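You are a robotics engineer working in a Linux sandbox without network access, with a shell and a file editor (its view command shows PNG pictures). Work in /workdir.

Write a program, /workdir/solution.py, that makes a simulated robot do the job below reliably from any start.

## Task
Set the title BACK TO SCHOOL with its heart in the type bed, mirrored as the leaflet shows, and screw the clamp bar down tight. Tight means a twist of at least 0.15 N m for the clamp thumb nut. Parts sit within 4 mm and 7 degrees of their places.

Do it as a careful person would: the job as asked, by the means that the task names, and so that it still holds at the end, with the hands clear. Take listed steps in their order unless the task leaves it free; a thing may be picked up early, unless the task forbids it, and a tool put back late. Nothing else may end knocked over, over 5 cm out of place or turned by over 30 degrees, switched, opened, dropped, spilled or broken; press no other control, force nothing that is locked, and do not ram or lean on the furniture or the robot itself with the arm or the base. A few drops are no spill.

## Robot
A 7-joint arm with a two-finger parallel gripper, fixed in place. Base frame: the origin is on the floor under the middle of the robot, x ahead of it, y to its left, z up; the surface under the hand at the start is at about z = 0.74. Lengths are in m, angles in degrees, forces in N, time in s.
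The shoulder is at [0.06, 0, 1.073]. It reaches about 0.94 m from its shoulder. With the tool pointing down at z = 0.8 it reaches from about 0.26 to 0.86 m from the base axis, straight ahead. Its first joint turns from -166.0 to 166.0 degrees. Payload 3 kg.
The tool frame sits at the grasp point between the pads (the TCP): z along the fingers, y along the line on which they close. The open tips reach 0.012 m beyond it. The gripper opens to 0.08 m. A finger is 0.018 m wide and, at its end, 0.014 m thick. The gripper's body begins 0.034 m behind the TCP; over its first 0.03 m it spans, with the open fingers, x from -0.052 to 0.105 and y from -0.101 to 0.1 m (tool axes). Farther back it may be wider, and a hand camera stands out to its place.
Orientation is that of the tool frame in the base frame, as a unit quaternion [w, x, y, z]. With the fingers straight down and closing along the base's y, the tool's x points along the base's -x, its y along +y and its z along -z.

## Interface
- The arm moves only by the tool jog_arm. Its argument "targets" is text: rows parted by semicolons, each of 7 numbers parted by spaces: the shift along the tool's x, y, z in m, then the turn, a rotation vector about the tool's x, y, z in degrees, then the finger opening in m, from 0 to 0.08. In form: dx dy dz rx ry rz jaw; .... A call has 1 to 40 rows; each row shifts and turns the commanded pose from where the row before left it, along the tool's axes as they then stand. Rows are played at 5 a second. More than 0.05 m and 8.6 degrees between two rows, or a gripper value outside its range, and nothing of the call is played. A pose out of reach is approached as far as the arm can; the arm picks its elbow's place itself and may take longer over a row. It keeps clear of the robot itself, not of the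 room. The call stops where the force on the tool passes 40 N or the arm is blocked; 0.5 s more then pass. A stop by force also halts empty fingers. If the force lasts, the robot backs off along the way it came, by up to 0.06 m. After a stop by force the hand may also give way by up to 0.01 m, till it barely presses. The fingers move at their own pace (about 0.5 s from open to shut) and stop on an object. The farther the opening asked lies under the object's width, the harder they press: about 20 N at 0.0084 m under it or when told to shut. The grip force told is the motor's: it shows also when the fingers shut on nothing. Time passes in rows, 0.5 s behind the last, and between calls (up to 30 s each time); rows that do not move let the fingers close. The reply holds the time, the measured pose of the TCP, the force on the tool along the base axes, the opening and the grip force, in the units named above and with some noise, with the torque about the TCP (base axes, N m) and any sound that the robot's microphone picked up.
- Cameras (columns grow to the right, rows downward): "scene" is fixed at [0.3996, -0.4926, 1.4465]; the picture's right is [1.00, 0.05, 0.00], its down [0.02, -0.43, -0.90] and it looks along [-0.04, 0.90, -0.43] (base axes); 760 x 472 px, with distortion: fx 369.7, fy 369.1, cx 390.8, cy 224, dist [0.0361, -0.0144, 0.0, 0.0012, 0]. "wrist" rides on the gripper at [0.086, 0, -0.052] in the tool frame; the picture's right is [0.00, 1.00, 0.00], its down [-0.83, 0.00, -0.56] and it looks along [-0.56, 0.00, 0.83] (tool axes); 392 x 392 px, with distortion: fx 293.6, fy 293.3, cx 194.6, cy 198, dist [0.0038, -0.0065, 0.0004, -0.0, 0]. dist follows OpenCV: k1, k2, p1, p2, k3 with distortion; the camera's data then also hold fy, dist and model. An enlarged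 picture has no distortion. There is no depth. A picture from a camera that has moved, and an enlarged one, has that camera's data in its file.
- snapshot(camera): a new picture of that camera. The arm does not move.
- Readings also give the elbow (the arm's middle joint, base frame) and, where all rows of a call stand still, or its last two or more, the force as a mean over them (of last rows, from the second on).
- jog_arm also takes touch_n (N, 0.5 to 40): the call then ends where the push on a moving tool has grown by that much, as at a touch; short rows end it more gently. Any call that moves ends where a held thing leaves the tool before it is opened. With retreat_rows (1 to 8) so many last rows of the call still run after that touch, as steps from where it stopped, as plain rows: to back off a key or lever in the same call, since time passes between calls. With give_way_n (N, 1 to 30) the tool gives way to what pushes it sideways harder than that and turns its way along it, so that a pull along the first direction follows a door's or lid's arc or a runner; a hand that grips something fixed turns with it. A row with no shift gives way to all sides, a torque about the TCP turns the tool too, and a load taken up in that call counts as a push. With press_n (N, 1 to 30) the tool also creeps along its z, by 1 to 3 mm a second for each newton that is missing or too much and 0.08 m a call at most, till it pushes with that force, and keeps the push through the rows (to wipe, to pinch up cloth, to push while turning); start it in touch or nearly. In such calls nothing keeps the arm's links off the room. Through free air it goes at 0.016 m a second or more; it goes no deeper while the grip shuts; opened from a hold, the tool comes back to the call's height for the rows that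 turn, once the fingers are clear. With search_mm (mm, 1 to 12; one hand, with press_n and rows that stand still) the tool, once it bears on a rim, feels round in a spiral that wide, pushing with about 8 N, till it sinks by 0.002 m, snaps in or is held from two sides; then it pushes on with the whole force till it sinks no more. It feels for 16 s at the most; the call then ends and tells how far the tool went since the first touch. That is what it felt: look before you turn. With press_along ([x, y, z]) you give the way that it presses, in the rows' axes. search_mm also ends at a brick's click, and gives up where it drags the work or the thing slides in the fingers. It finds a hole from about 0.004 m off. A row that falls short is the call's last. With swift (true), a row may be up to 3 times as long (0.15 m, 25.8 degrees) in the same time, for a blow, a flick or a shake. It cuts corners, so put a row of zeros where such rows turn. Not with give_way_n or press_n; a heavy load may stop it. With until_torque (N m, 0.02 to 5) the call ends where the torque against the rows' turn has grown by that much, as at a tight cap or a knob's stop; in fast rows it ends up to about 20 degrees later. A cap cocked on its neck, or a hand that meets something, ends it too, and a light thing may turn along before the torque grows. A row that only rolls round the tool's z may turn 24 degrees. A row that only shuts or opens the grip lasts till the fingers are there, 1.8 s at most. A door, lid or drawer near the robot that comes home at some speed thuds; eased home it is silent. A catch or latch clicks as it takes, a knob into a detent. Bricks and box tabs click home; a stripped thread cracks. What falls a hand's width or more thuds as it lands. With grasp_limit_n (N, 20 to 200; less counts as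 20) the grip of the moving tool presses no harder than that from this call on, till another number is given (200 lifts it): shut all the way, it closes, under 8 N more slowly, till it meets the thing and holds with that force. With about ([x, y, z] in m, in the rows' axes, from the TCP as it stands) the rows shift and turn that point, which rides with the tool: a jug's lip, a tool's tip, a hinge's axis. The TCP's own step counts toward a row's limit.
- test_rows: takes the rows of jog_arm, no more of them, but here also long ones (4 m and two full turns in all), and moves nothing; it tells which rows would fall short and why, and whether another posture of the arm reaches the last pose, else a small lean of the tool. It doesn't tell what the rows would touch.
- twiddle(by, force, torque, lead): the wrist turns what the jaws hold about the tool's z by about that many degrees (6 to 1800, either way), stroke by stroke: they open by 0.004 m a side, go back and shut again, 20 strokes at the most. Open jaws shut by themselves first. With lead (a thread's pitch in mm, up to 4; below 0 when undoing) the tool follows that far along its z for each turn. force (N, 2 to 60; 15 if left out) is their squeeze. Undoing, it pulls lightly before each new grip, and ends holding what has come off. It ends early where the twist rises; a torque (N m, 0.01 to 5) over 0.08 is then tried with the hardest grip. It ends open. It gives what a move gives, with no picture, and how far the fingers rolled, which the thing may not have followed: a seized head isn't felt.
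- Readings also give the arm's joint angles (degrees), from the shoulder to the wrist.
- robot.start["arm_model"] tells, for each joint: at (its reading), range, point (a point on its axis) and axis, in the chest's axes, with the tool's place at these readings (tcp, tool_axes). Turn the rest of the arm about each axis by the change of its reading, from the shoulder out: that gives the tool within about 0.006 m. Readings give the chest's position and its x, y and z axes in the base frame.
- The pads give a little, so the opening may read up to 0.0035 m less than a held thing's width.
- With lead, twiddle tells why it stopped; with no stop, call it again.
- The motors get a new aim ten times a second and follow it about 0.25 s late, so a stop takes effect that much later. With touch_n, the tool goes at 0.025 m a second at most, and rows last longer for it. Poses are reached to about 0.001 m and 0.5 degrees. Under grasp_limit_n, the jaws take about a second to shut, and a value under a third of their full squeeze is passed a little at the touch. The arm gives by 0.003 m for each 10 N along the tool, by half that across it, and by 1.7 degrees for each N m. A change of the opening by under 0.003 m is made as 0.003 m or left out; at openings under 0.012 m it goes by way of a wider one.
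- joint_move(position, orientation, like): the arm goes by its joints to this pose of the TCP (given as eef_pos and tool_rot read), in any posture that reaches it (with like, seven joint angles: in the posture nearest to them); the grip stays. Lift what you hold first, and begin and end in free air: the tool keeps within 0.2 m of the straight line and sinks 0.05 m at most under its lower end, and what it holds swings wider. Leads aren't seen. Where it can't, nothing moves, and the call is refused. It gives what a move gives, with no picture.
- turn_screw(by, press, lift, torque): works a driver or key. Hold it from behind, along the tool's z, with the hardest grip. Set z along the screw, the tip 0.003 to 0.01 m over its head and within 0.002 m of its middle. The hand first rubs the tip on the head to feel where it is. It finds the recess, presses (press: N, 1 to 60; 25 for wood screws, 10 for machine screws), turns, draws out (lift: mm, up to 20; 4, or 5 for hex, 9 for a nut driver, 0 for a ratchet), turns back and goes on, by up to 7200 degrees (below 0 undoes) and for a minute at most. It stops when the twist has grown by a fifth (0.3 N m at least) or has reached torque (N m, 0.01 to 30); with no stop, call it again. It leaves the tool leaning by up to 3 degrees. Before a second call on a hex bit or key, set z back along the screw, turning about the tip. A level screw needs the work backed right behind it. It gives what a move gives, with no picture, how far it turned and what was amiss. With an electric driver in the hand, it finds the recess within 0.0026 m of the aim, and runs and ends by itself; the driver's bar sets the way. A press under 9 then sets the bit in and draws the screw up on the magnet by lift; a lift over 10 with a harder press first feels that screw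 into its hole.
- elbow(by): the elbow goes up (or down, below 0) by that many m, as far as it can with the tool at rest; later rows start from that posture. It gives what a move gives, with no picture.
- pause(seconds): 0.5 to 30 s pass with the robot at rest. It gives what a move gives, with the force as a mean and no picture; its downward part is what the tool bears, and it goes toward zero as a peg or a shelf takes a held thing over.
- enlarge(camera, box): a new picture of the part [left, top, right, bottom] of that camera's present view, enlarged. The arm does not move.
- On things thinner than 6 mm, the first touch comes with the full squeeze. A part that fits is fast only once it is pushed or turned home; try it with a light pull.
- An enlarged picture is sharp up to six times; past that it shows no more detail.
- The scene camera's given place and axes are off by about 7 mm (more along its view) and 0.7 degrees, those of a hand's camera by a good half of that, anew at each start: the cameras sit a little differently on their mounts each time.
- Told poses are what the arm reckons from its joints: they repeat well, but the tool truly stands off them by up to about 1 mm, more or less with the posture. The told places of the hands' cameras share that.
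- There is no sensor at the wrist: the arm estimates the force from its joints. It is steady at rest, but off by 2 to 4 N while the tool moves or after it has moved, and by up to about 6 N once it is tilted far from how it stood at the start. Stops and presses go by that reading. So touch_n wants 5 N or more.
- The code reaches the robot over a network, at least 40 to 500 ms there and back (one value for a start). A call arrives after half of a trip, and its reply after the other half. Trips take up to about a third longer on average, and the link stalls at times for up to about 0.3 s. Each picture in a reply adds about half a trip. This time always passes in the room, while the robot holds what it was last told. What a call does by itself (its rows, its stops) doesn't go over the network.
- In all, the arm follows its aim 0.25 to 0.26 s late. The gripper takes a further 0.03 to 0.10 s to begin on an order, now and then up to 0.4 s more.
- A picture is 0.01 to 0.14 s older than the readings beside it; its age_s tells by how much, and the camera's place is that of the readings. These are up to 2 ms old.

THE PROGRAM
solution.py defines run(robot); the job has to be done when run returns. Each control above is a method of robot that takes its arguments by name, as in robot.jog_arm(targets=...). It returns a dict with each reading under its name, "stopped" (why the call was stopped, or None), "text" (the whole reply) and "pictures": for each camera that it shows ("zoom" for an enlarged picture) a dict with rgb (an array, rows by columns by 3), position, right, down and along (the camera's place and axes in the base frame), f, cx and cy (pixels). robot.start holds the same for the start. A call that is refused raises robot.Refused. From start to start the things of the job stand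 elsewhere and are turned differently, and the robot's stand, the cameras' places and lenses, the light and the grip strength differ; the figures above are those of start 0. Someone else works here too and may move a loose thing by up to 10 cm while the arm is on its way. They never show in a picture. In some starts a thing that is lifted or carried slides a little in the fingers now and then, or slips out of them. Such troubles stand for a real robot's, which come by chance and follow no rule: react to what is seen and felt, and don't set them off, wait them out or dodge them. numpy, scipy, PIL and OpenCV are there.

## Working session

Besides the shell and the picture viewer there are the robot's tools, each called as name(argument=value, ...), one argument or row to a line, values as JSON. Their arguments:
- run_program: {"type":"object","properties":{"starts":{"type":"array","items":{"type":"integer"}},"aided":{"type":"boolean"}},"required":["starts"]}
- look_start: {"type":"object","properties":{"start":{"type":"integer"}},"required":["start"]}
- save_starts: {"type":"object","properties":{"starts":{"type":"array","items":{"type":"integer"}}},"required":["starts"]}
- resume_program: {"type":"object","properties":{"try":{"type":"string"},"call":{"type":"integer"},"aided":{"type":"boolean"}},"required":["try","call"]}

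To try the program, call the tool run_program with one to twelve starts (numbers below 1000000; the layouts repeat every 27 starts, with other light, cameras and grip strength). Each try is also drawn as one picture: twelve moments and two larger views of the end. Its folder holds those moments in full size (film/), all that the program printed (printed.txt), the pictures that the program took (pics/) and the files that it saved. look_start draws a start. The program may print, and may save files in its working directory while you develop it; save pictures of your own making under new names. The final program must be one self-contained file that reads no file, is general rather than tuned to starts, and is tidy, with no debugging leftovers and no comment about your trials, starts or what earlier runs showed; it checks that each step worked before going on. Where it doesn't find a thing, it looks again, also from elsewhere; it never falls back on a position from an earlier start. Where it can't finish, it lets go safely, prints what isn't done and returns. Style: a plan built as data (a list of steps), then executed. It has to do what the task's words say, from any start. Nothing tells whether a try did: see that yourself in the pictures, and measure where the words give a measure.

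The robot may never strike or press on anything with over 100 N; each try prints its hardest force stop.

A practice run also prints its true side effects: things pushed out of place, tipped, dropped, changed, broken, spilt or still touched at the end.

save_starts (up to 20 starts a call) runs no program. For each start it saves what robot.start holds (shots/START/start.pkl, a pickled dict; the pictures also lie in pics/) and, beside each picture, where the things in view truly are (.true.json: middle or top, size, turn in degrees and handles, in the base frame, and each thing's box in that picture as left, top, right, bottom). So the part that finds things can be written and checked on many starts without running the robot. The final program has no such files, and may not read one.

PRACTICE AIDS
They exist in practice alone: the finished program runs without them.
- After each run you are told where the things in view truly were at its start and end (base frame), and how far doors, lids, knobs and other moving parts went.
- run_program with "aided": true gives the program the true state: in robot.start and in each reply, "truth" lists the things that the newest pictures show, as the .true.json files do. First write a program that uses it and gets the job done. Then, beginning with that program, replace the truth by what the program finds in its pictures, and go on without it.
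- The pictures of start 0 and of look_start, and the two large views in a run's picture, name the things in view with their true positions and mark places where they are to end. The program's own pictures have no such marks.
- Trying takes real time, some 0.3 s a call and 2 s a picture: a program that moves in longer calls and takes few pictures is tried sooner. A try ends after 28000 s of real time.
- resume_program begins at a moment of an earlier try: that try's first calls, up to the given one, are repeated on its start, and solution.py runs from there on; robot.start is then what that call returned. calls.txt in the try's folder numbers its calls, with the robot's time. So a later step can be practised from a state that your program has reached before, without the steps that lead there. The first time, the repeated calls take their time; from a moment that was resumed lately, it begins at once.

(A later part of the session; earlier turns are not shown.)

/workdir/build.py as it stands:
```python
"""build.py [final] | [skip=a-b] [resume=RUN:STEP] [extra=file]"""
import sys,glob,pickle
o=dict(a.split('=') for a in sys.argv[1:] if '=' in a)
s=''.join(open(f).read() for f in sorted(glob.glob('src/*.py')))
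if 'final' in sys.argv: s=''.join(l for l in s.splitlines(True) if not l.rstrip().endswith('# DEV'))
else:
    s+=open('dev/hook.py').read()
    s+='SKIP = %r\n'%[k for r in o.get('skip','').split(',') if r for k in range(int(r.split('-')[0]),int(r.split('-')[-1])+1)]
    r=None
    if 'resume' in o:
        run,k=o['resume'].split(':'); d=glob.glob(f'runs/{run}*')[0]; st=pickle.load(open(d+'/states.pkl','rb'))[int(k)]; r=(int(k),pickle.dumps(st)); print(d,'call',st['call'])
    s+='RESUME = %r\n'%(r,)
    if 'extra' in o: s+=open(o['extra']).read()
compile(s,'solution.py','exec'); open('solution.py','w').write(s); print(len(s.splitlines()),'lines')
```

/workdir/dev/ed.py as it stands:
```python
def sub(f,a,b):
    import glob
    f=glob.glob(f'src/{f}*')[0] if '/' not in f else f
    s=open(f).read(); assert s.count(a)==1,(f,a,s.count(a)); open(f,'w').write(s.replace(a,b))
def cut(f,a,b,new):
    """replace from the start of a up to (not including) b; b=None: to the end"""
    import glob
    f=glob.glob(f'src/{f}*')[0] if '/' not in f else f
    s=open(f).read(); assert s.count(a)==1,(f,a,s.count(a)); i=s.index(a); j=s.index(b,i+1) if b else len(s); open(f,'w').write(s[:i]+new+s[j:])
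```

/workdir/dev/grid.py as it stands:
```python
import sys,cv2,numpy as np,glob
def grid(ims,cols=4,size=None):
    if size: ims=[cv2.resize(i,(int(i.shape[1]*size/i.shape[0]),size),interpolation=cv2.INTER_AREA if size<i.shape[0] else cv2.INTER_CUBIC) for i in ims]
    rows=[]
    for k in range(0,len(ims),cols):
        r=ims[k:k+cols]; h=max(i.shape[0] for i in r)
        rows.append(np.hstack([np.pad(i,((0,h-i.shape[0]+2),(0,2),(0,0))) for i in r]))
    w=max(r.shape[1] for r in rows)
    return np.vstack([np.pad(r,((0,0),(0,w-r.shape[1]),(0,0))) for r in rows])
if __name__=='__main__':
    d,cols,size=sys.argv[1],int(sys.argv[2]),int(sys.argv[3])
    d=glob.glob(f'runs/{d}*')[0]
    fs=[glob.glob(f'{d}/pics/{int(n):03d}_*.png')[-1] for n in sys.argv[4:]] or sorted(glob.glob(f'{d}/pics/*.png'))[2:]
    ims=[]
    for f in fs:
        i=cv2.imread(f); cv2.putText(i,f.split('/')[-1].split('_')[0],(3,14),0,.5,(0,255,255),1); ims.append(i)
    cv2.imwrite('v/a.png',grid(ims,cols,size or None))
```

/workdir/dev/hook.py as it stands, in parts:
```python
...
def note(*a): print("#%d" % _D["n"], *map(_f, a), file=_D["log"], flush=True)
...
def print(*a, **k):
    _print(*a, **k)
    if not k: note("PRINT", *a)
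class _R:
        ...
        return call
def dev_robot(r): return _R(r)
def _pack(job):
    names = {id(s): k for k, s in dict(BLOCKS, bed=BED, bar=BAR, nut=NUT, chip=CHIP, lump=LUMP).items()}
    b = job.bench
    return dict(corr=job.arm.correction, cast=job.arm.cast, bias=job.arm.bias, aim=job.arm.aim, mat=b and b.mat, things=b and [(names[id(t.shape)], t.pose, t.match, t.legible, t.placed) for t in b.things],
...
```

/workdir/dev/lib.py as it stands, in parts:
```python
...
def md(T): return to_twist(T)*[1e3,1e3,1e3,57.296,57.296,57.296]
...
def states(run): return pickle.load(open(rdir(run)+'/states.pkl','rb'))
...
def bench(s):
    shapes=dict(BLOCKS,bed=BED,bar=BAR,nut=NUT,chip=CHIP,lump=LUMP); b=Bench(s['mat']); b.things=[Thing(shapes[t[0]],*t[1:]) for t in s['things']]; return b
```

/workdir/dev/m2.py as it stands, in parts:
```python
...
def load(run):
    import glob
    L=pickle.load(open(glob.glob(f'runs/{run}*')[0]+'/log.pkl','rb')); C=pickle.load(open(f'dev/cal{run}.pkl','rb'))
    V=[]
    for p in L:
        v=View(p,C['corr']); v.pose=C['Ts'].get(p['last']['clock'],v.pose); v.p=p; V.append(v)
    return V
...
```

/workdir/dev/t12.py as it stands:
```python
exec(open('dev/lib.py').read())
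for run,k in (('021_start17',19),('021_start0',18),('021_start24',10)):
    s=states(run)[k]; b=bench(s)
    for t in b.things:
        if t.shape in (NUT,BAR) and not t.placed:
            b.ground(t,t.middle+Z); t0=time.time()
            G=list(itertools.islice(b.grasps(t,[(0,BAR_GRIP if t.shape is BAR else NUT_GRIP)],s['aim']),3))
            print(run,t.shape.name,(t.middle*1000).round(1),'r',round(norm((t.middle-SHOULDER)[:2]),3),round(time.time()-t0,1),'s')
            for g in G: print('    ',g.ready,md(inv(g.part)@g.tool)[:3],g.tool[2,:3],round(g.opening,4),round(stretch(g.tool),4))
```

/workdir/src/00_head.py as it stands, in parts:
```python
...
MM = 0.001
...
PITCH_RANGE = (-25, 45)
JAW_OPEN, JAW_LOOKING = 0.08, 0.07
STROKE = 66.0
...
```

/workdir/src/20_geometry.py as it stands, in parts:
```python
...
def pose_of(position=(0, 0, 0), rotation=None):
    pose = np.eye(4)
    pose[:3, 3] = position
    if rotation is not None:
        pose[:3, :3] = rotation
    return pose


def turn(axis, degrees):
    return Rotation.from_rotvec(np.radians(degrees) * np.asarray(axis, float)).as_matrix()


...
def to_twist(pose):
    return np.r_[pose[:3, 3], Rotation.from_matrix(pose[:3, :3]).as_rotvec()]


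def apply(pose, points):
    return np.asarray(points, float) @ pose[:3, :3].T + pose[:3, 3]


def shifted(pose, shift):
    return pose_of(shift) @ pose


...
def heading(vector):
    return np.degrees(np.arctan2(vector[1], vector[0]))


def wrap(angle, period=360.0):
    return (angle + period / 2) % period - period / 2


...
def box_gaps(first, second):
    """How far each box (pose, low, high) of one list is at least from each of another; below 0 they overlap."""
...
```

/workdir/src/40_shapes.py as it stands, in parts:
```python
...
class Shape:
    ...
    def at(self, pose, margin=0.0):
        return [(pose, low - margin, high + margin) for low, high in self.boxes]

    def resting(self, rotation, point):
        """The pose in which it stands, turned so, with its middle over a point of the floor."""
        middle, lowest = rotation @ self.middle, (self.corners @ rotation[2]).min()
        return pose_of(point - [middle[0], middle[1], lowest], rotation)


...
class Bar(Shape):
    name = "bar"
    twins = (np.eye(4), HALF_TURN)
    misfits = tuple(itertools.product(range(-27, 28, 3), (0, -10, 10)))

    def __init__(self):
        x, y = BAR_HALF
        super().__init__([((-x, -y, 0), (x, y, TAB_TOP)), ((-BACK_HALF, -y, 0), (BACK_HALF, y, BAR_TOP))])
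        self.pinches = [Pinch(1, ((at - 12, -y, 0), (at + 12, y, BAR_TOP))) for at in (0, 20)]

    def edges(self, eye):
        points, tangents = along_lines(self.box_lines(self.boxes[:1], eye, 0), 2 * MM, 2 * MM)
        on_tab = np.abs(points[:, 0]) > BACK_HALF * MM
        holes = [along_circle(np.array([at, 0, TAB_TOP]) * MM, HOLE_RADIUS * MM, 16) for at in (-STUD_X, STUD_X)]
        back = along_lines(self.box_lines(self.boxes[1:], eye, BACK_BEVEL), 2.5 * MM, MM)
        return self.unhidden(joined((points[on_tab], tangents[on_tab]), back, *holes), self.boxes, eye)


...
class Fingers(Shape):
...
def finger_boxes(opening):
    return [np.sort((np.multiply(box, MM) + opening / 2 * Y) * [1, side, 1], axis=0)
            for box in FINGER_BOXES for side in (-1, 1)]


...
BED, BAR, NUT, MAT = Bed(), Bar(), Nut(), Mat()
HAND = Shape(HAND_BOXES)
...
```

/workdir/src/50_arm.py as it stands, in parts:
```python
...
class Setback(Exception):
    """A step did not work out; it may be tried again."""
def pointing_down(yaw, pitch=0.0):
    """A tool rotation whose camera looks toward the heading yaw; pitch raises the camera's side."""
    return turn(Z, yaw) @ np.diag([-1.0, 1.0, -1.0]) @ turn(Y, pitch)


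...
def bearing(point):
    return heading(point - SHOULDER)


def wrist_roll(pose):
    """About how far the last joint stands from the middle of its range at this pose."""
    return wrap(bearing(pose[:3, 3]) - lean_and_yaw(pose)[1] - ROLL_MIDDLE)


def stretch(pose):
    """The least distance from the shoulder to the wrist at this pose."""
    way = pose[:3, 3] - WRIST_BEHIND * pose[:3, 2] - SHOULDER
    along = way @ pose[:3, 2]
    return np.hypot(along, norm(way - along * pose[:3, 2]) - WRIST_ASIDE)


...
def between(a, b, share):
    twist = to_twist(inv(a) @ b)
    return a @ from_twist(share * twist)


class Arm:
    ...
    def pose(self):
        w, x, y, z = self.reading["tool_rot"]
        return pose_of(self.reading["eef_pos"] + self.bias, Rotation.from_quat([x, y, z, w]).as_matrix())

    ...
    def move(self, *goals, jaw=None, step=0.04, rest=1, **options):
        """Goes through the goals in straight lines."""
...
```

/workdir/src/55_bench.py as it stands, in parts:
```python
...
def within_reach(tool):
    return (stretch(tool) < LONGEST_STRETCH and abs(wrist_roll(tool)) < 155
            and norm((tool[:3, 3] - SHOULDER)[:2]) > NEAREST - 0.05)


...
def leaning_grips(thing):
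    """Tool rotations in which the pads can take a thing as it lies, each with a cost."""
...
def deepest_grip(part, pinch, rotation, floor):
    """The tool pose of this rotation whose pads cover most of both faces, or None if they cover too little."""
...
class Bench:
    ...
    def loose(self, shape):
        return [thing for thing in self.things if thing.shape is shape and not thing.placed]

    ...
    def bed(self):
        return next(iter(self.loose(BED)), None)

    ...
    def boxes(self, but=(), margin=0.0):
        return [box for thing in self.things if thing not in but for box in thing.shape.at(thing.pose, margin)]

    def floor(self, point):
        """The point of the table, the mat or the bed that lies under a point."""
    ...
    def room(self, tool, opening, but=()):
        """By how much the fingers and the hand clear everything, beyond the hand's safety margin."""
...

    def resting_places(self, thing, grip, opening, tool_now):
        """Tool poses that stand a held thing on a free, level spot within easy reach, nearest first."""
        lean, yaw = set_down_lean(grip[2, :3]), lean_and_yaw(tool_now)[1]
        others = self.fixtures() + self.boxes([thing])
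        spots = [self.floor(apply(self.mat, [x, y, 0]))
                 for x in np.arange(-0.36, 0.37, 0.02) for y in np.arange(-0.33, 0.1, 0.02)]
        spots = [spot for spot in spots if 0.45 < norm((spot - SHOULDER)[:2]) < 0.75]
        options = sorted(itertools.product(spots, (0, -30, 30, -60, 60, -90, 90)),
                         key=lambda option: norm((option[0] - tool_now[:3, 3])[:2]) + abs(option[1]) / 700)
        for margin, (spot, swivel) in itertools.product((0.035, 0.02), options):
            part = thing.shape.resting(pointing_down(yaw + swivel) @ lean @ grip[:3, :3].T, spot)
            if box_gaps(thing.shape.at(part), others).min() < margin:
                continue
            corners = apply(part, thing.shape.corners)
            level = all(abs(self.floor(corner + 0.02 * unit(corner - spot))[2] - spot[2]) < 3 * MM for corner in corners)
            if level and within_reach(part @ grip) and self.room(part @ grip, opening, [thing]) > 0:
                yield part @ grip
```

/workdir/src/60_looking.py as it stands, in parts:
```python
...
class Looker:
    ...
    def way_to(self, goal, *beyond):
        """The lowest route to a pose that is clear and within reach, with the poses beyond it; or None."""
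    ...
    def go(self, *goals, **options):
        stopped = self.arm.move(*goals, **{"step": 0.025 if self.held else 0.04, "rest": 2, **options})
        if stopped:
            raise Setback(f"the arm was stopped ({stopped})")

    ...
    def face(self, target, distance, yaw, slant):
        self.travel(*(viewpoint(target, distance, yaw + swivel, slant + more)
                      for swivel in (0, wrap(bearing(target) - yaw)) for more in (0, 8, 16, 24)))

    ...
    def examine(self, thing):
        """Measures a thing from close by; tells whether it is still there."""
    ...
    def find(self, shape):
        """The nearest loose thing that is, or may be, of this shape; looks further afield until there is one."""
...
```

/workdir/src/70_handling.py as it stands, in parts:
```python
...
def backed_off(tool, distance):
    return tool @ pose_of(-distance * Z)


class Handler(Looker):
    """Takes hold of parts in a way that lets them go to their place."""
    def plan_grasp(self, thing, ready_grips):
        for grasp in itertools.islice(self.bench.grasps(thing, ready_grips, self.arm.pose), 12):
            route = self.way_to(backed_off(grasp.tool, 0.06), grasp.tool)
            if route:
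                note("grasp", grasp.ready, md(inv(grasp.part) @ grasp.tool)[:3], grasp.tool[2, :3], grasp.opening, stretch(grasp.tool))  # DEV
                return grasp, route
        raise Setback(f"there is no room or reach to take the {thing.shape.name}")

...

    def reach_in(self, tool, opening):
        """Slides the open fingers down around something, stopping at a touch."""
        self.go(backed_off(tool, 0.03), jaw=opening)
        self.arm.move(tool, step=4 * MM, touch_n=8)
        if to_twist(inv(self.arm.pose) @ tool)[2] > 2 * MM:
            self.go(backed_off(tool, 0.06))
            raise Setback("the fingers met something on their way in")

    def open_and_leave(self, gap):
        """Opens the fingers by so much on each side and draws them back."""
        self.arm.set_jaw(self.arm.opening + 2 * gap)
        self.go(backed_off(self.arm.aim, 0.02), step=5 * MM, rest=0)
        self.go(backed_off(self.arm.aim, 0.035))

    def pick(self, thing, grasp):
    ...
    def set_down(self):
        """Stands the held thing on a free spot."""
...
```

```bash
cd /workdir && cat > dev/t13.py <<'E'
exec(open('dev/lib.py').read())
s=states('021_start0')[18]; b=bench(s); t=b.loose(BAR)[0]
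t.pose=pose_of([.678,.589,.746],turn(Z,-44))
print('bed',b.bed.middle, 'bar in mat',apply(inv(b.mat),t.middle))
n=0
for cost,part,pinch,R in sorted(leaning_grips(t),key=lambda o:o[0]):
    if stretch(pose_of(apply(part,pinch.centre),R))>.722: continue
    tool=deepest_grip(part,pinch,R,.746)
    if tool is None: print(round(cost,2),R[2],'no area'); 
    elif stretch(tool)>.7185 or abs(wrist_roll(tool))>155: continue
    else:
        width=2*np.abs(apply(inv(tool)@part,pinch.faces)[...,1]).max(); o=width+.0036
        own=box_gaps([(tool,*x) for x in finger_boxes(o)]+HAND.at(tool),BAR.at(part)).min()
        print(round(cost,2),R[2],md(inv(part)@tool)[:3],round(stretch(tool),4),'w %.1f own %.1f room %.1f hand over mat %.1f'%(width*1e3,own*1e3,b.room(tool,o,[t])*1e3,(apply(tool,HAND.corners)[:,2].min()-.746)*1e3))
    n+=1
    if n>30: break
E
python3 dev/t13.py
```

```text
bed [0.53 0.51 0.76] bar in mat [0.06 0.09 0.01]
3.13 [-0.08  0.31 -0.95] no area
3.13 [ 0.08 -0.31 -0.95] no area
3.13 [-0.08  0.31 -0.95] no area
3.13 [ 0.08 -0.31 -0.95] no area
4.0 [ 0.    0.31 -0.95] no area
4.0 [ 0.   -0.31 -0.95] no area
4.1 [ 0.    0.36 -0.93] no area
4.1 [ 0.   -0.36 -0.93] no area
4.1 [ 0.    0.36 -0.93] no area
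4.1 [ 0.   -0.36 -0.93] no area
4.13 [-0.08  0.31 -0.95] no area
4.13 [ 0.08 -0.31 -0.95] no area
4.22 [-0.08  0.36 -0.93] no area
4.22 [ 0.08  0.36 -0.93] no area
4.22 [-0.08 -0.36 -0.93] no area
4.22 [ 0.08 -0.36 -0.93] no area
4.22 [-0.08  0.36 -0.93] no area
4.22 [ 0.08  0.36 -0.93] no area
4.22 [-0.08 -0.36 -0.93] no area
4.22 [ 0.08 -0.36 -0.93] no area
4.35 [-0.16  0.36 -0.92] no area
4.35 [ 0.16  0.36 -0.92] no area
4.35 [-0.16 -0.36 -0.92] no area
4.35 [ 0.16 -0.36 -0.92] no area
4.35 [-0.16  0.36 -0.92] no area
4.35 [ 0.16  0.36 -0.92] no area
4.35 [-0.16 -0.36 -0.92] no area
4.35 [ 0.16 -0.36 -0.92] no area
4.38 [-0.08 -0.31 -0.95] no area
4.38 [-0.08 -0.31 -0.95] no area
4.38 [ 0.08  0.31 -0.95] no area
```

```bash
cd /workdir && python3 - <<'E'
exec(open('dev/ed.py').read())
sub('40','range(-27, 28, 3), (0, -10, 10)))','range(-12, 13, 3), range(-30, 31, 6)))')
sub('55','> 0.46:','> 0.4:')
E
python3 dev/t13.py | grep -v "no area" | head -20; python3 dev/t12.py | grep -A3 bar
```

```text
bed [0.53 0.51 0.76] bar in mat [0.06 0.09 0.01]
5.38 [ 0.71 -0.05 -0.71] [ 0.26 -0.45 16.39] 0.7176 w 25.9 own -1.9 room -0.2 hand over mat 9.1
5.38 [ 0.57 -0.16 -0.81] [ 6.11  0.56 18.96] 0.7182 w 25.6 own -1.9 room -2.1 hand over mat 19.3
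5.38 [ 0.71 -0.05 -0.71] [-0.26  0.45 16.39] 0.7176 w 25.9 own -1.9 room -0.2 hand over mat 9.1
5.38 [ 0.57 -0.16 -0.81] [-6.11 -0.56 18.96] 0.7182 w 25.6 own -1.9 room -2.1 hand over mat 19.3
5.5 [-0.33  0.21 -0.92] [ 5.42 -0.64 19.62] 0.7177 w 25.9 own -0.8 room 2.0 hand over mat 23.2
5.5 [ 0.5  -0.1  -0.86] [ 0.   -1.35 17.6 ] 0.718 w 26.5 own -1.1 room 5.2 hand over mat 26.4
5.5 [ 0.63 -0.16 -0.76] [ 5.39  0.23 19.04] 0.7171 w 25.6 own -1.3 room -5.2 hand over mat 15.9
5.5 [ 0.33 -0.21 -0.92] [ 5.42 -0.64 19.62] 0.7177 w 25.9 own -0.8 room 2.0 hand over mat 23.2
5.5 [-0.33  0.21 -0.92] [-5.42  0.64 19.62] 0.7177 w 25.9 own -0.8 room 2.0 hand over mat 23.2
5.5 [ 0.5  -0.1  -0.86] [-0.    1.35 17.6 ] 0.718 w 26.5 own -1.1 room 5.2 hand over mat 26.4
5.5 [ 0.63 -0.16 -0.76] [-5.39 -0.23 19.04] 0.7171 w 25.6 own -1.3 room -5.2 hand over mat 15.9
5.5 [ 0.33 -0.21 -0.92] [-5.42  0.64 19.62] 0.7177 w 25.9 own -0.8 room 2.0 hand over mat 23.2
5.62 [-0.41  0.21 -0.89] [ 7.42  0.19 19.88] 0.7155 w 25.9 own -1.7 room -0.6 hand over mat 14.4
5.62 [ 0.57 -0.1  -0.81] [ 3.25  0.51 17.74] 0.7167 w 26.5 own -3.1 room 2.2 hand over mat 21.3
5.62 [ 0.7  -0.16 -0.7 ] [ 5.98  0.48 19.07] 0.7174 w 25.6 own -1.2 room -7.1 hand over mat 10.1
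5.62 [ 0.41 -0.21 -0.89] [ 7.42  0.19 19.88] 0.7155 w 25.9 own -1.7 room -0.6 hand over mat 20.8
5.62 [-0.41  0.21 -0.89] [-7.42 -0.19 19.88] 0.7155 w 25.9 own -1.7 room -0.6 hand over mat 14.4
5.62 [ 0.57 -0.1  -0.81] [-3.25 -0.51 17.74] 0.7167 w 26.5 own -3.1 room 2.2 hand over mat 21.3
5.62 [ 0.7  -0.16 -0.7 ] [-5.98 -0.48 19.07] 0.7174 w 25.6 own -1.2 room -7.1 hand over mat 10.1
021_start0 bar [678.1 589.  753.1] r 0.854 1.4 s
     False [ 0.32 -0.55 17.3 ] [ 0.57 -0.1  -0.82] 0.038 0.7158
     False [-0.32  0.55 17.3 ] [ 0.57 -0.1  -0.82] 0.038 0.7158
     False [ 4.68  0.33 18.84] [-0.34  0.2  -0.92] 0.0389 0.7156
--
021_start24 bar [855.9 321.5 753.9] r 0.858 1.4 s
     False [25.46 -1.86 18.19] [-0.33 -0.2  -0.92] 0.0297 0.7134
     False [-3.21  3.06 19.25] [-0.25 -0.25 -0.93] 0.0324 0.7148
     False [ 3.21 -3.06 19.25] [-0.25 -0.25 -0.93] 0.0324 0.7148
```

```bash
cd /workdir && python3 - <<'E'
exec(open('dev/ed.py').read())
sub('40','range(-12, 13, 3), range(-30, 31, 6)))','range(-9, 10, 3), (0, -8, 8)))')
cut('70','''        raise Setback(f"there is no room or reach to take''','    def reach_in','''        return None, None

    def fetch(self, shape, ready_grips):
        """Takes a part of this shape in one of these grips, standing it somewhere handier first if need be."""
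        for _ in range(8):
            thing = self.find(shape)
            rough, route = self.plan_grasp(thing, ready_grips * thing.legible)
            if rough:
                self.go(*route, jaw=JAW_LOOKING)
            else:
                self.face(thing.middle, 0.24, bearing(thing.middle), 25)
            if not self.examine(thing) or (thing.legible and thing.shape is not shape):
                continue
            grasp, route = self.plan_grasp(thing, ready_grips * thing.legible)
            if not grasp:
                self.rake(thing)
                continue
            if not rough or norm(to_twist(inv(rough.tool) @ grasp.tool)[3:]) > np.radians(12):
                self.go(*route)
            self.pick(thing, grasp)
            if grasp.ready:
                return
            self.set_down()
        raise Setback(f"the {shape.name} could not be brought into the hand")

    def rake(self, thing):
        """Reaches over a thing that cannot be taken where it lies, and draws it toward the robot."""
        for tool, end in itertools.islice(self.bench.rakes(thing, JAW_RAKING), 6):
            route = self.way_to(backed_off(tool, 0.05), tool, end)
            if route:
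                note("rake", md(tool)[:3], tool[2, :3], md(inv(tool) @ end), stretch(tool))  # DEV
                self.go(*route)
                self.reach_in(tool, JAW_RAKING)
                self.arm.move(end, step=4 * MM, touch_n=14)
                self.go(between(self.arm.aim, tool, 0.15))
                return self.open_and_leave(0)
        raise Setback(f"there is no room or reach to take the {thing.shape.name}")

''')
sub('00','JAW_OPEN, JAW_LOOKING = 0.08, 0.07','JAW_OPEN, JAW_LOOKING, JAW_RAKING = 0.08, 0.07, 0.012')
sub('55','    def resting_places','''    def rakes(self, thing, opening):
        """Tool poses with the fingertips behind a thing, each with the one in which they have drawn it nearer."""
        outward = bearing(thing.middle)
        outward += np.clip(wrap(heading(thing.pose[:3, 1]) - outward, 90), -15, 15)
        way, others = turn(Z, outward) @ X, self.boxes([thing])
        pull = 0.0
        while pull < 0.07 and box_gaps(thing.shape.at(shifted(thing.pose, -pull * way)), others).min() > 5 * MM:
            pull += 5 * MM
        for pitch, beyond in itertools.product(range(20, PITCH_RANGE[1] + 1, 5), np.arange(0, 0.04, 0.002)):
            ground = self.floor(thing.middle) + beyond * way + 3 * MM * Z
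            tool = Fingers(opening).resting(pointing_down(outward + 180, pitch), ground)
            if pull and within_reach(tool) and self.room(tool, opening) > 4 * MM:
                yield tool, shifted(tool, -(pull + 4 * MM) * way)

    def resting_places''')
E
cat >> dev/t12.py <<'E'
            if t.shape is BAR:
                for a,e in itertools.islice(b.rakes(t,JAW_RAKING),2): print('    rake',md(inv(t.pose)@a)[:3],a[2,:3],round(stretch(a),4),round(wrist_roll(a)),norm((a-e)[:3,3]))
E
python3 dev/t12.py | grep -A4 bar; python3 build.py resume=021_start0:18
```

```text
021_start0 bar [678.1 589.  753.1] r 0.854 0.2 s
    rake [ 0.02 24.76 16.37] [ 0.57  0.   -0.82] 0.713 -138 0.049000000000000016
    rake [ 0.02 26.76 16.28] [ 0.57  0.   -0.82] 0.715 -138 0.049000000000000016
021_start24 nut [815.5 235.5 751.5] r 0.791 0.0 s
     True [ 0.   0.  14.5] [-0. -0. -1.] 0.0256 0.7113
--
021_start24 bar [855.9 321.5 753.9] r 0.858 0.3 s
     False [25.46 -1.86 18.19] [-0.33 -0.2  -0.92] 0.0297 0.7134
     False [26.47 -1.97 18.92] [ 0.56  0.2  -0.8 ] 0.0297 0.7086
     False [19.91 -1.9  18.53] [-0.33 -0.2  -0.92] 0.0327 0.7103
runs/021_start0 call 457
1905 lines
```

```bash
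cd /workdir && python3 - <<'E'
exec(open('dev/ed.py').read())
sub('./build.py','''    r=None
    if 'resume' in o:
        run,k=o['resume'].split(':'); d=glob.glob(f'runs/{run}*')[0]; st=pickle.load(open(d+'/states.pkl','rb'))[int(k)]; r=(int(k),pickle.dumps(st)); print(d,'call',st['call'])
    s+='RESUME = %r\\n'%(r,)''','''    r=[]
    for one in filter(None,o.get('resume','').split(',')):
        run,k=one.split(':'); d=glob.glob(f'runs/{run}')[0]; st=pickle.load(open(d+'/states.pkl','rb'))[int(k)]; r.append((int(k),pickle.dumps(st))); print(d,'call',st['call'])
    s+='RESUMES = %r\\n'%(r,)''')
sub('dev/hook.py','def dev_robot(r): return _R(r)','''def dev_robot(r):
    global RESUME
    RESUME = min(RESUMES, key=lambda s: norm(pickle.loads(s[1])["aim"][:3, 3] - r.start["eef_pos"]), default=None)
    return _R(r)''')
E
python3 build.py resume=021_start0:18,021_start17:18
```

```text
runs/021_start0 call 457
runs/021_start17 call 483
1908 lines
```

resume_program(
  try="runs/021_start0",
  call=457,
  aided=true,
)

```text
start 0: the program ran to its end; ended at 1292 s after 287 calls; force stops 0; side effects: none; picture: runs/022_start0/film.png
truly, at the start (base frame, m): steel type bed middle [0.53, 0.512, 0.761], turned 141.0 degrees; letter b type block middle [0.576, 0.704, 0.758], turned -39.0 degrees; letter a type block middle [0.687, 0.339, 0.758], turned 135.0 degrees; letter c type block middle [0.639, 0.552, 0.758], turned 180.0 degrees; letter k type block middle [0.301, 0.663, 0.758], turned 76.0 degrees; heart type block middle [0.49, 0.336, 0.752], turned -177.0 degrees; letter t type block middle [0.793, 0.359, 0.758], turned -100.0 degrees; letter o type block middle [0.168, 0.643, 0.752], turned -169.0 degrees; letter s type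 block middle [0.709, 0.415, 0.758], turned -25.0 degrees; letter c type block middle [0.397, 0.605, 0.758], turned -179.0 degrees; letter h type block middle [0.809, 0.273, 0.758], turned 29.0 degrees; letter o type block middle [0.25, 0.588, 0.752], turned -145.0 degrees; letter o type block middle [0.702, 0.097, 0.752], turned -143.0 degrees; letter l type block middle [0.583, 0.58, 0.758], turned -122.0 degrees; black clamp bar middle [0.678, 0.588, 0.752], turned 136.0 degrees; clamp thumb nut middle [0.542, 0.622, 0.751], turned 139.0 degrees
truly, at the end (base frame, m): steel type bed middle [0.53, 0.511, 0.761], turned 141.0 degrees; letter b type block middle [0.47, 0.533, 0.769], turned 141.0 degrees; letter a type block middle [0.484, 0.52, 0.769], turned 141.0 degrees; letter c type block middle [0.52, 0.547, 0.769], turned 141.0 degrees; letter k type block middle [0.513, 0.497, 0.769], turned 141.0 degrees; heart type block middle [0.529, 0.484, 0.769], turned 141.0 degrees; letter t type block middle [0.545, 0.471, 0.769], turned 141.0 degrees; letter o type block middle [0.549, 0.522, 0.769], turned 141.0 degrees; letter s type block middle [0.507, 0.557, 0.769], turned 141.0 degrees; letter c type block middle [0.499, 0.508, 0.769], turned 141.0 degrees; letter h type block middle [0.534, 0.534, 0.769], turned 141.0 degrees; letter o type block middle [0.56, 0.458, 0.769], turned -39.0 degrees; letter o type block middle [0.563, 0.51, 0.769], turned -39.0 degrees; letter l type block middle [0.578, 0.498, 0.769], turned 139.0 degrees; black clamp bar middle [0.53, 0.51, 0.769], turned -39.0 degrees; clamp thumb nut middle [0.612, 0.444, 0.772], turned -142.0 degrees
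start the right nut: the nut has shifted in the fingers
inspect the work: out of place: O
inspect the work: out of place: O
inspect the work: out of place: O, O
inspect the work: out of place: B, A, C, K, heart, T, O, S, C, H, O, O, L, nut
inspect the work: out of place: B, A, C, heart, T, O, S, C, O, L
inspect the work: out of place: C
Not done: inspect the work
```

resume_program(
  try="runs/021_start17",
  call=483,
  aided=true,
)

```text
start 17: the program ran to its end; ended at 1103 s after 163 calls; force stops 0; side effects: none; picture: runs/023_start17/film.png
truly, at the start (base frame, m): steel type bed middle [0.575, -0.05, 0.761], turned -90.0 degrees; letter b type block middle [0.689, 0.118, 0.758], turned -25.0 degrees; letter a type block middle [0.641, -0.455, 0.75], turned -79.0 degrees; letter c type block middle [0.653, -0.242, 0.758], turned -173.0 degrees; letter k type block middle [0.596, 0.228, 0.758], turned -105.0 degrees; heart type block middle [0.506, -0.268, 0.758], turned -84.0 degrees; letter t type block middle [0.483, -0.402, 0.754], turned 30.0 degrees; letter o type block middle [0.51, 0.267, 0.758], turned -29.0 degrees; letter s type block middle [0.775, -0.197, 0.758], turned 104.0 degrees; letter c type block middle [0.62, 0.187, 0.758], turned 121.0 degrees; letter h type block middle [0.56, -0.212, 0.758], turned 82.0 degrees; letter o type block middle [0.457, 0.082, 0.752], turned -60.0 degrees; letter o type block middle [0.434, -0.153, 0.752], turned -4.0 degrees; letter l type block middle [0.63, 0.142, 0.758], turned 67.0 degrees; black clamp bar middle [0.689, -0.083, 0.756], turned 104.0 degrees; clamp thumb nut middle [0.774, 0.036, 0.751], turned 144.0 degrees
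truly, at the end (base frame, m): steel type bed middle [0.575, -0.05, 0.761], turned -90.0 degrees; letter b type block middle [0.596, -0.11, 0.769], turned -90.0 degrees; letter a type block middle [0.596, -0.091, 0.769], turned -90.0 degrees; letter c type block middle [0.596, -0.072, 0.769], turned -90.0 degrees; letter k type block middle [0.596, -0.054, 0.769], turned -90.0 degrees; heart type block middle [0.596, -0.033, 0.769], turned -90.0 degrees; letter t type block middle [0.596, -0.013, 0.769], turned -90.0 degrees; letter o type block middle [0.554, -0.023, 0.769], turned -90.0 degrees; letter s type block middle [0.554, -0.097, 0.769], turned -90.0 degrees; letter c type block middle [0.554, -0.081, 0.769], turned -90.0 degrees; letter h type block middle [0.554, -0.062, 0.769], turned -90.0 degrees; letter o type block middle [0.553, -0.042, 0.769], turned -90.0 degrees; letter o type block middle [0.596, 0.007, 0.769], turned -90.0 degrees; letter l type block middle [0.553, -0.004, 0.769], turned -92.0 degrees; black clamp bar middle [0.574, -0.05, 0.769], turned -90.0 degrees; clamp thumb nut middle [0.574, 0.056, 0.772], turned 83.0 degrees
The title is set and clamped.
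```

```bash
cd /workdir; grep -v settle runs/022_start0/notes.txt | cut -c1-130 | head -130
```

```text
#458 ===== 18 lay the clamp bar on robot 0s real 551s
#461 examine bar@[678.6 588.2 752. ] yaw -43.3 tilt 0.4 m 0.84 [ 0.89 -0.39  1.43 -2.86  0.23  0.27]
#462 rake [694.95 605.63 763.99] [ 0.57  0.   -0.82] [-36.04   0.   -25.24  -0.     0.     0.  ] 0.7125
#473 examine bar@[678.  587.8 738.5] yaw -41.0 tilt 11.3 m 0.53 [ -0.21   1.03 -13.85  11.28   0.65   2.29]
#476 steel bar [0.81, 0.61, 0.59] bar@[655.3 564.1 751.3] yaw 136.8 tilt 7.8 m 0.81
#477 grasp True [22.  0. 18.] [ 0.01  0.14 -0.99] 0.0196 0.7116
#479 examine bar@[656.1 563.8 753.5] yaw 136.7 tilt 5.4 m 0.87 [-0.74  0.14 -0.69  2.46 -0.24 -0.04]
#480 grasp False [21.66 -0.44 14.89] [ 0.09  0.15 -0.99] 0.02862 0.7151
#483 shut 0.0157 0.016 20.1 [-0.31  0.65 -2.22  0.   -0.2   0.03]
#485 set down [510.11 367.08 757.09] [ 0.07 -0.   -1.  ]
#487 stopped: stopped in row 13: the force on the tool changed by as much as was asked; the commanded pose now lies on the row's l
#487 down [ 0.8   0.91 -0.48 -0.03  0.07  0.13] stopped in row 13: the force on the tool changed by as much as was asked; the comm
#491 grasp True [22.  0. 18.] [ 0.  0. -1.] 0.028 0.5011
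#493 examine bar@[494.1 383.  746.1] yaw -42.6 tilt 0.4 m 0.85 [ 0.4  -0.1  -0.44  0.14 -0.32  0.36]
#494 grasp True [22.  0. 18.] [ 0.  0. -1.] 0.028 0.5009
#497 shut 0.0157 0.016 20.1 [ 0.38  0.07 -1.08  0.02 -0.26  0.11]
#501 bed [ 0.1   0.19  0.68 -0.04  0.02  0.  ] 0.8397
#502 in hand [-0.6   0.37  4.29  0.15  1.42 -0.1 ] 0.818 0.0157
#509 lower 16.89 [ 0.3   0.07 16.54  0.22 -0.12 -0.07] [-0.7, 0.0, -0.7]
#515 steel bed [0.63] bed@[530.8 512.8 758.3] yaw 140.9 tilt 0.6 m 0.63
#518 study bed@[531. 512. 760.] yaw 140.9 tilt 0.4 m 0.80 [-0.62  0.44  1.7  -0.58 -0.04 -0.05]
#520 bar [0.15 1.07 1.95 0.15 0.73 1.29] 0.8108
#520 ===== 19 start the right nut robot 803s real 640s
#524 examine nut@[543.2 623.2 749.2] yaw -59.7 tilt 4.0 m 0.89 [  1.17  -1.04   1.72   0.41  -0.83 -29.77]
#525 grasp True [ 0.  -0.  14.5] [-0. -0. -1.] 0.034 0.7078
#529 shut 0.0252 0.022 19.9 [-0.34  2.6  -0.25 -0.11 -0.04  0.11]
#533 bed [ 0.2   0.06  0.77 -0.   -0.01  0.15] 0.838
#534 in hand [-6.84  1.93  4.62 -0.1  -0.41  0.51] 0.4413 0.022
#534 PRINT start the right nut: the nut has shifted in the fingers
#535 set down [392.89 620.71 760.75] [-0.  0. -1.]
#537 stopped: stopped in row 9: the force on the tool changed by as much as was asked; the commanded pose now lies on the row's li
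#537 down [-0.74 -0.13 -4.77 -0.    0.08  0.  ] stopped in row 9: the force on the tool changed by as much as was asked; the comma
#541 grasp True [ 0.   0.  14.5] [-0.01 -0.   -1.  ] 0.034 0.6983
#544 examine nut@[463.2 666.7 752.6] yaw 180.0 tilt 0.2 m 0.87 [  0.97  -2.14   0.08  -0.11   0.86 149.98]
#545 grasp True [ 0.   0.  14.5] [ 0. -0. -1.] 0.034 0.6993
#548 shut 0.0213 0.022 20.2 [ 0.16 -0.42 -0.11 -0.07 -0.47 -0.1 ]
#552 bed [-0.02  0.09 -0.03  0.   -0.01 -0.02] 0.8371
#553 in hand [-0.16 -0.06  0.46  0.05 -0.02  0.  ] 0.7662 0.0213
#555 stopped: stopped in row 7: the force on the tool changed by as much as was asked; the commanded pose now lies on the row's li
#555 lower 5 [-0.36 -0.37  7.06  0.03 -0.15 -0.02] [-0.3, -0.5, 0.3]
#561 nut [ 1.09 -1.07  5.43 -0.7  -1.98  0.  ] [ 0.1  -0.41  6.94] 0.8333
#561 ===== 20 tighten the right nut robot 870s real 706s
#564 bed [ 0.1  -0.09 -0.06 -0.   -0.01  0.08] 0.8687
#565 nut [-0.28 -0.04  6.88  0.17 -0.5   0.  ] [-0.06 -0.04  6.6 ] 0.8548
#573 bed [-0.47  0.47  0.72  0.   -0.   -0.14] 0.8571
#574 nut [ 5.13  1.08  1.44  0.13 -2.36 -0.  ] [ 0.7  -0.08  4.42] 0.7889
#580 bed [ 0.1   0.1  -0.28  0.    0.    0.15] 0.8654
#581 nut [ 6.19  1.55 -1.55  0.81 -2.84 -0.  ] [0.81 0.14 2.27] 0.7865
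#587 bed [-0.07  0.32 -0.06  0.    0.    0.11] 0.8693
#588 nut [-1.14 -0.42  1.13 -0.06  0.5  -0.  ] [-0.12 -0.15  0.38] 0.8655
#589 stopped: the twist at the wrist rose to the torque asked for
#595 ===== 21 start the left nut robot 1018s real 868s
#596 grasp True [ 0.   0.  14.5] [-0. -0. -1.] 0.034 0.628
#599 examine nut@[395.4 621.9 752.2] yaw 149.9 tilt 0.5 m 0.87 [-1.53  0.28  0.66  0.22 -0.49  8.93]
#600 grasp True [ 0.   0.  14.5] [-0. -0. -1.] 0.034 0.6274
#603 shut 0.0213 0.022 19.2 [ 0.12 -0.78 -0.7   0.05 -0.25  0.27]
#607 bed [ 1.62  0.8  -0.17  0.01 -0.   -0.07] 0.8127
#608 in hand [-0.59 -0.05  0.28  0.12  0.13 -0.  ] 0.7412 0.0213
#612 stopped: stopped in row 7: the force on the tool changed by as much as was asked; the commanded pose now lies on the row's li
#612 lower 5 [ 0.04  0.02  9.75 -0.42 -0.14 -0.31] [0.1, 0.3, -1.0]
#614 stopped: stopped in row 6: the force on the tool changed by as much as was asked; the commanded pose now lies on the row's li
#614 lower 5 [ 0.1  -0.03  9.65  0.45 -0.2   0.31] [0.3, 0.2, 0.1]
#616 stopped: stopped in row 7: the force on the tool changed by as much as was asked; the commanded pose now lies on the row's li
#616 lower 5 [-0.17 -0.    6.86  0.05  0.26 -0.31] [-0.3, -0.2, 0.7]
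#622 nut [ 1.96 -2.18  2.91 -2.26 -3.69 -0.  ] [ 0.09 -0.92  5.76] 0.8401
#622 ===== 22 tighten the left nut robot 1059s real 913s
#625 bed [-0.66  0.34 -0.5   0.    0.03 -0.12] 0.8257
#626 nut [ 1.35  0.04  5.26  1.09 -3.01  0.01] [0.28 0.04 6.61] 0.8336
#634 bed [ 0.39 -0.25  0.77  0.   -0.01  0.08] 0.8114
#635 nut [ 6.84  2.19 -0.33  1.16 -3.5   0.  ] [0.78 0.55 3.76] 0.7954
#641 bed [ 0.35 -0.04 -0.05 -0.   -0.02 -0.01] 0.822
#642 nut [ 6.2   1.93 -2.4   0.87 -3.51 -0.  ] [0.74 0.46 1.48] 0.7809
#648 bed [-0.14  0.    0.26 -0.   -0.02 -0.15] 0.8206
#649 nut [-0.57  0.22 -0.11  0.28 -0.53  0.  ] [-0.16  0.33 -0.41] 0.8193
#650 stopped: the twist at the wrist rose to the torque asked for
#656 ===== 23 inspect the work robot 1199s real 1084s
#659 steel bed [0.61, 0.59] bed@[528.9 512.1 759. ] yaw 140.4 tilt 1.3 m 0.61
#662 study bed@[530.1 510.9 760.1] yaw 140.9 tilt 0.4 m 0.82 [-1.41 -0.    1.04 -0.64 -1.22  0.52]
#663 placed B [ 0.2  -0.32  0.83 -0.68 -0.09 -0.1 ] 0.8499
#663 placed A [ 0.38 -0.03  0.27 -1.02 -0.31 -0.06] 0.8535
#663 placed C [ 0.17  0.29  0.88 -1.05  0.33 -0.03] 0.8624
#664 placed K [ 0.45  0.3   0.75 -1.   -0.44  0.04] 0.8338
#664 placed heart [-0.23  0.22  0.32 -1.    1.31 -0.23] 0.8591
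#664 placed T [-0.46  0.01 -0.34 -0.94  0.91  0.07] 0.7828
#664 placed O [-1.89  0.25  0.32 -1.16  0.91  0.  ] 0.8589
#665 placed S [-0.14  0.3   1.28 -0.05 -0.01  0.21] 0.8423
#665 placed C [ 0.29  0.98  2.05  0.35 -1.08  0.4 ] 0.867
#665 placed H [ 0.21  0.79  1.24 -0.16 -0.58  0.1 ] 0.8674
#666 placed O [ 0.32  2.52  3.36  0.9  -0.27  0.21] 0.8692
#666 placed O [ 0.28  2.24  2.6   0.51 -0.02 -0.11] 0.8659
#666 placed L [-1.47  0.96  1.15 -0.33 -0.57 -1.32] 0.8089
#668 bar [-1.37  0.74  1.92 -1.38 -0.03  0.06] 0.8529
#669 nut [ 0.02  0.24  1.77 -0.38 -0.1  -0.  ] [0.11 0.15 1.6 ] 0.8556
#670 nut [ 0.51  0.63  1.82 -0.12 -0.11 -0.  ] [0.06 0.19 0.97] 0.8703
#670 PRINT inspect the work: out of place: O
#673 steel bed [0.62, 0.58] bed@[530.1 511.1 758.7] yaw 141.2 tilt 0.8 m 0.62
#676 study bed@[530.2 511.2 760.2] yaw 140.9 tilt 0.2 m 0.82 [-0.08 -0.19  1.52 -0.36  0.43 -0.29]
#677 placed B [ 0.02 -0.26  0.87 -0.76 -0.12 -0.13] 0.8466
#677 placed A [ 0.42  0.02  0.07 -0.93 -0.72  0.06] 0.8496
#677 placed C [ 0.75  0.35  0.66 -0.81 -1.54  0.13] 0.8482
#678 placed K [ 0.44  0.25  0.51 -1.04 -0.79  0.11] 0.8453
#678 placed heart [-0.11  0.28  0.16 -0.79  0.58 -0.18] 0.848
#678 placed T [-0.64  0.   -0.56 -0.8   1.12  0.05] 0.7761
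#678 placed O [-1.96  0.28  0.27 -1.1   0.86  0.11] 0.8511
#679 placed S [-0.36  0.78  1.61  0.2  -0.22  0.31] 0.852
#679 placed C [-0.08  1.02  1.81  0.39 -0.52  0.25] 0.882
#679 placed H [ 0.16  1.9   2.42  0.38 -1.05  0.21] 0.8725
#680 placed O [ 0.36  2.63  3.38  0.79 -0.9   0.43] 0.868
#680 placed O [0.11 2.34 2.56 0.49 0.01 0.01] 0.8733
#680 placed L [-1.62  1.08  1.11 -0.28 -0.56 -1.29] 0.7791
#682 bar [-0.25  0.81  1.97 -0.26  0.21  0.27] 0.8357
#683 nut [ 0.01  0.27  1.53 -0.3  -0.43 -0.  ] [0.11 0.17 1.34] 0.8491
#684 nut [ 0.17  0.17  1.25 -0.57 -0.19 -0.  ] [0.04 0.04 0.99] 0.8733
#684 PRINT inspect the work: out of place: O
#687 steel bed [0.62, 0.58] bed@[530.1 511.3 758.6] yaw 141.1 tilt 0.5 m 0.62
#690 study bed@[530.1 511.1 760.3] yaw 140.9 tilt 0.2 m 0.83 [-0.21  0.12  1.68 -0.2   0.23 -0.17]
#691 placed B [ 0.1  -0.4   0.81 -0.93 -0.13 -0.24] 0.8588
#691 placed A [ 0.21  0.14  0.46 -0.93 -0.25  0.16] 0.8359
#691 placed C [ 0.56  0.37  0.99 -1.05 -1.07  0.28] 0.8542
#692 placed K [ 0.62  0.32  0.52 -0.98 -0.87  0.12] 0.8433
#692 placed heart [ 0.06  0.22 -0.23 -0.7   0.1   0.29] 0.8474
#692 placed T [-0.44  0.03 -0.57 -0.89  0.75  0.2 ] 0.7873
#692 placed O [-1.8   0.4   0.37 -1.08  0.79  0.18] 0.8514
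#693 placed S [-0.2   0.37  1.32 -0.09 -0.16  0.23] 0.8489
#693 placed C [-0.1   1.61  2.69  0.78 -0.58  0.09] 0.8813
#693 placed H [ 0.01  0.9   1.36 -0.2  -0.4   0.05] 0.8702
#694 placed O [ 0.33  2.32  3.07  0.62 -0.41  0.22] 0.8633
#694 placed O [ 0.56  3.5   4.06  1.15 -0.14 -0.07] 0.8595
#694 placed L [-1.45  1.04  1.12 -0.34 -0.62 -1.41] 0.7919
#696 bar [0.   0.05 0.42 0.   0.18 0.24] 0.8464
```

```bash
cd /workdir && grep -v settle runs/023_start17/notes.txt | cut -c1-130
```

```text
#484 ===== 18 lay the clamp bar on robot 0s real 546s
#485 grasp True [22.  0. 18.] [ 0.03  0.02 -1.  ] 0.028 0.5463
#487 examine bar@[689.5 -83.7 757. ] yaw 104.5 tilt 2.1 m 0.86 [-0.57  0.28  2.04  0.2  -0.25  0.28]
#488 grasp True [22.  0. 18.] [ 0.03  0.02 -1.  ] 0.028 0.547
#491 shut 0.0154 0.016 41.1 [-0.04  0.21  0.56 -0.13 -0.08 -0.11]
#495 bed [ 0.44 -0.58  0.04  0.02 -0.04  0.07] 0.8652
#496 in hand [-0.14  0.37  0.52  0.05  0.17 -0.25] 0.8672 0.0154
#507 lower 15.05 [-0.01 -0.08 14.99 -0.38 -0.11 -0.02] [1.2, 0.5, -0.8]
#513 steel bed [0.67, 0.56, 0.55] bed@[575.8 -47.5 760.4] yaw -90.7 tilt 2.2 m 0.67
#516 study bed@[576.1 -49.4 760.4] yaw -89.9 tilt 0.1 m 0.72 [ 1.51  0.68 -0.05  1.33  1.69  0.82]
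#518 bar [ 0.18 -0.39  0.79  0.17 -1.31  1.71] 0.8044
#518 ===== 19 start the right nut robot 749s real 593s
#522 examine nut@[766.4 -33.9 748.9] yaw -60.5 tilt 4.4 m 0.89 [ 2.48 -0.5   4.19 -0.31  0.51 88.93]
#523 grasp True [ 0.   0.  14.5] [-0.  0. -1.] 0.034 0.6274
#527 shut 0.021 0.022 40.9 [-0.01 -0.38 -0.06  0.11  0.11 -0.28]
#531 bed [-0.73 -1.03  0.56 -0.02 -0.    0.13] 0.8435
#532 in hand [-0.78  0.04 -0.45  0.13 -0.03 -0.12] 0.7387 0.021
#534 stopped: stopped in row 7: the force on the tool changed by as much as was asked; the commanded pose now lies on the row's li
#534 lower 5 [-0.46 -0.06  6.32  0.11 -0.15  0.01] [0.3, -1.1, 0.8]
#540 nut [ 1.49 -1.94  2.99 -2.29 -3.8  -0.  ] [ 0.02 -0.91  5.54] 0.8666
#540 ===== 20 tighten the right nut robot 782s real 628s
#543 bed [ 0.14  0.08 -0.34 -0.01 -0.04 -0.07] 0.85
#544 nut [ 0.49 -0.14  5.04  0.35 -2.89  0.  ] [ 0.11 -0.13  5.57] 0.8328
#552 bed [-0.33 -0.19  0.38 -0.01  0.01  0.1 ] 0.8185
#553 nut [ 6.33  1.77 -0.49  1.29 -4.04 -0.  ] [0.8  0.46 3.73] 0.7857
#559 bed [ 0.08  0.13 -0.32 -0.01  0.01 -0.1 ] 0.8119
#560 nut [ 2.5   0.67 -0.45  0.23 -2.63 -0.01] [0.33 0.16 1.3 ] 0.7776
#566 bed [ 0.06 -0.1   0.14 -0.    0.02 -0.04] 0.8175
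#567 nut [ 0.85  0.45 -1.06  0.33 -1.72 -0.  ] [ 0.07  0.26 -0.42] 0.8167
#568 stopped: the twist at the wrist rose to the torque asked for
#574 ===== 21 start the left nut robot 915s real 809s
#575 grasp True [ 0.   0.  14.5] [-0.   -0.01 -1.  ] 0.034 0.6349
#578 examine nut@[774.3  36.  751.3] yaw 0.1 tilt 0.9 m 0.85 [ 0.6  -2.11 -1.87  0.41  0.22  0.1 ]
#579 grasp True [ 0.   0.  14.5] [ 0.  0. -1.] 0.029 0.6361
#582 shut 0.0207 0.022 40.9 [ 0.03 -0.46  0.61  0.19  0.17  0.02]
#586 bed [ 2.    0.43  0.16 -0.01 -0.01  0.04] 0.8269
#587 in hand [ 0.16  0.01 -0.19  0.09  0.1  -0.01] 0.731 0.0207
#590 stopped: stopped in row 7: the force on the tool changed by as much as was asked; the commanded pose now lies on the row's li
#590 lower 5 [ 0.16 -0.24  5.99  0.02 -0.08  0.04] [0.3, 0.8, 0.8]
#596 nut [ 3.63 -2.02  2.74 -1.94 -4.57 -0.  ] [ 1.   -0.22  7.23] 0.8572
#596 ===== 22 tighten the left nut robot 944s real 843s
#599 bed [-0.62  0.19 -0.47  0.    0.02  0.1 ] 0.8611
#600 nut [ 3.09 -0.25  3.63  0.15 -4.43 -0.  ] [ 0.68 -0.17  6.9 ] 0.8387
#608 bed [-0.04  0.05  0.45  0.01 -0.   -0.04] 0.8698
#609 nut [-0.86 -0.23  4.52 -0.    0.49 -0.  ] [-0.11 -0.04  3.93] 0.8434
#615 bed [ 0.28 -0.03 -0.15  0.01 -0.    0.15] 0.8669
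#616 nut [ 7.96  1.88 -2.83  1.16 -3.99  0.  ] [1.1  0.18 2.49] 0.7757
#622 bed [-0.21 -0.29  0.06  0.   -0.01  0.03] 0.8324
#623 nut [-1.14 -0.32  1.07  0.02  0.59 -0.  ] [-0.15 -0.08  0.27] 0.8308
#624 stopped: the twist at the wrist rose to the torque asked for
#630 ===== 23 inspect the work robot 1086s real 1032s
#633 steel bed [0.63, 0.53, 0.53] bed@[575.3 -47.6 760.6] yaw -90.2 tilt 1.0 m 0.63
#636 study bed@[575.5 -49.3 760.4] yaw -89.9 tilt 0.2 m 0.82 [ 1.46  0.31 -0.19  0.23  0.72  0.33]
#637 placed B [ 0.07 -0.9   1.62 -0.14 -0.47  0.07] 0.8417
#637 placed A [ 0.4  -0.44  0.7  -0.11 -0.21 -0.08] 0.8636
#637 placed C [ 0.92 -0.86  1.24 -0.26 -1.37 -1.24] 0.8678
#638 placed K [ 0.38 -0.87  1.34 -0.04  0.05  0.51] 0.834
#638 placed heart [ 0.15 -1.11  1.45 -0.28  0.78  0.15] 0.8748
#638 placed T [ 0.3  -0.12  0.51  0.75  1.    0.56] 0.8586
#638 placed O [-0.38 -1.07  1.62 -0.12  0.53  0.28] 0.8601
#639 placed S [ 0.81  0.09 -0.02  0.9  -0.88  0.38] 0.8572
#639 placed C [ 0.56 -0.03  0.49  0.85 -0.36 -1.13] 0.8496
#639 placed H [ 0.5  -1.47  2.3  -1.31 -0.5  -0.15] 0.8502
#640 placed O [ 0.57 -0.45  1.09  1.07 -0.32  0.45] 0.8476
#640 placed O [ 0.37 -0.05  0.75  1.03  0.43  0.02] 0.8679
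#640 placed L [-0.6  -0.44  0.83  1.04 -0.11 -1.92] 0.835
#642 bar [ 2.36 -0.84  0.77  2.35 -0.31 -0.34] 0.8593
#643 nut [-0.12  0.37  1.39  0.3   0.05 -0.  ] [-0.21  0.29  1.21] 0.868
#644 nut [ 1.6  -1.19 -2.04 -1.22 -2.58  0.01] [ 0.53 -0.15  0.19] 0.8539
#644 PRINT The title is set and clamped.
#644 ===== 24 None robot 1096s real 1047s
```

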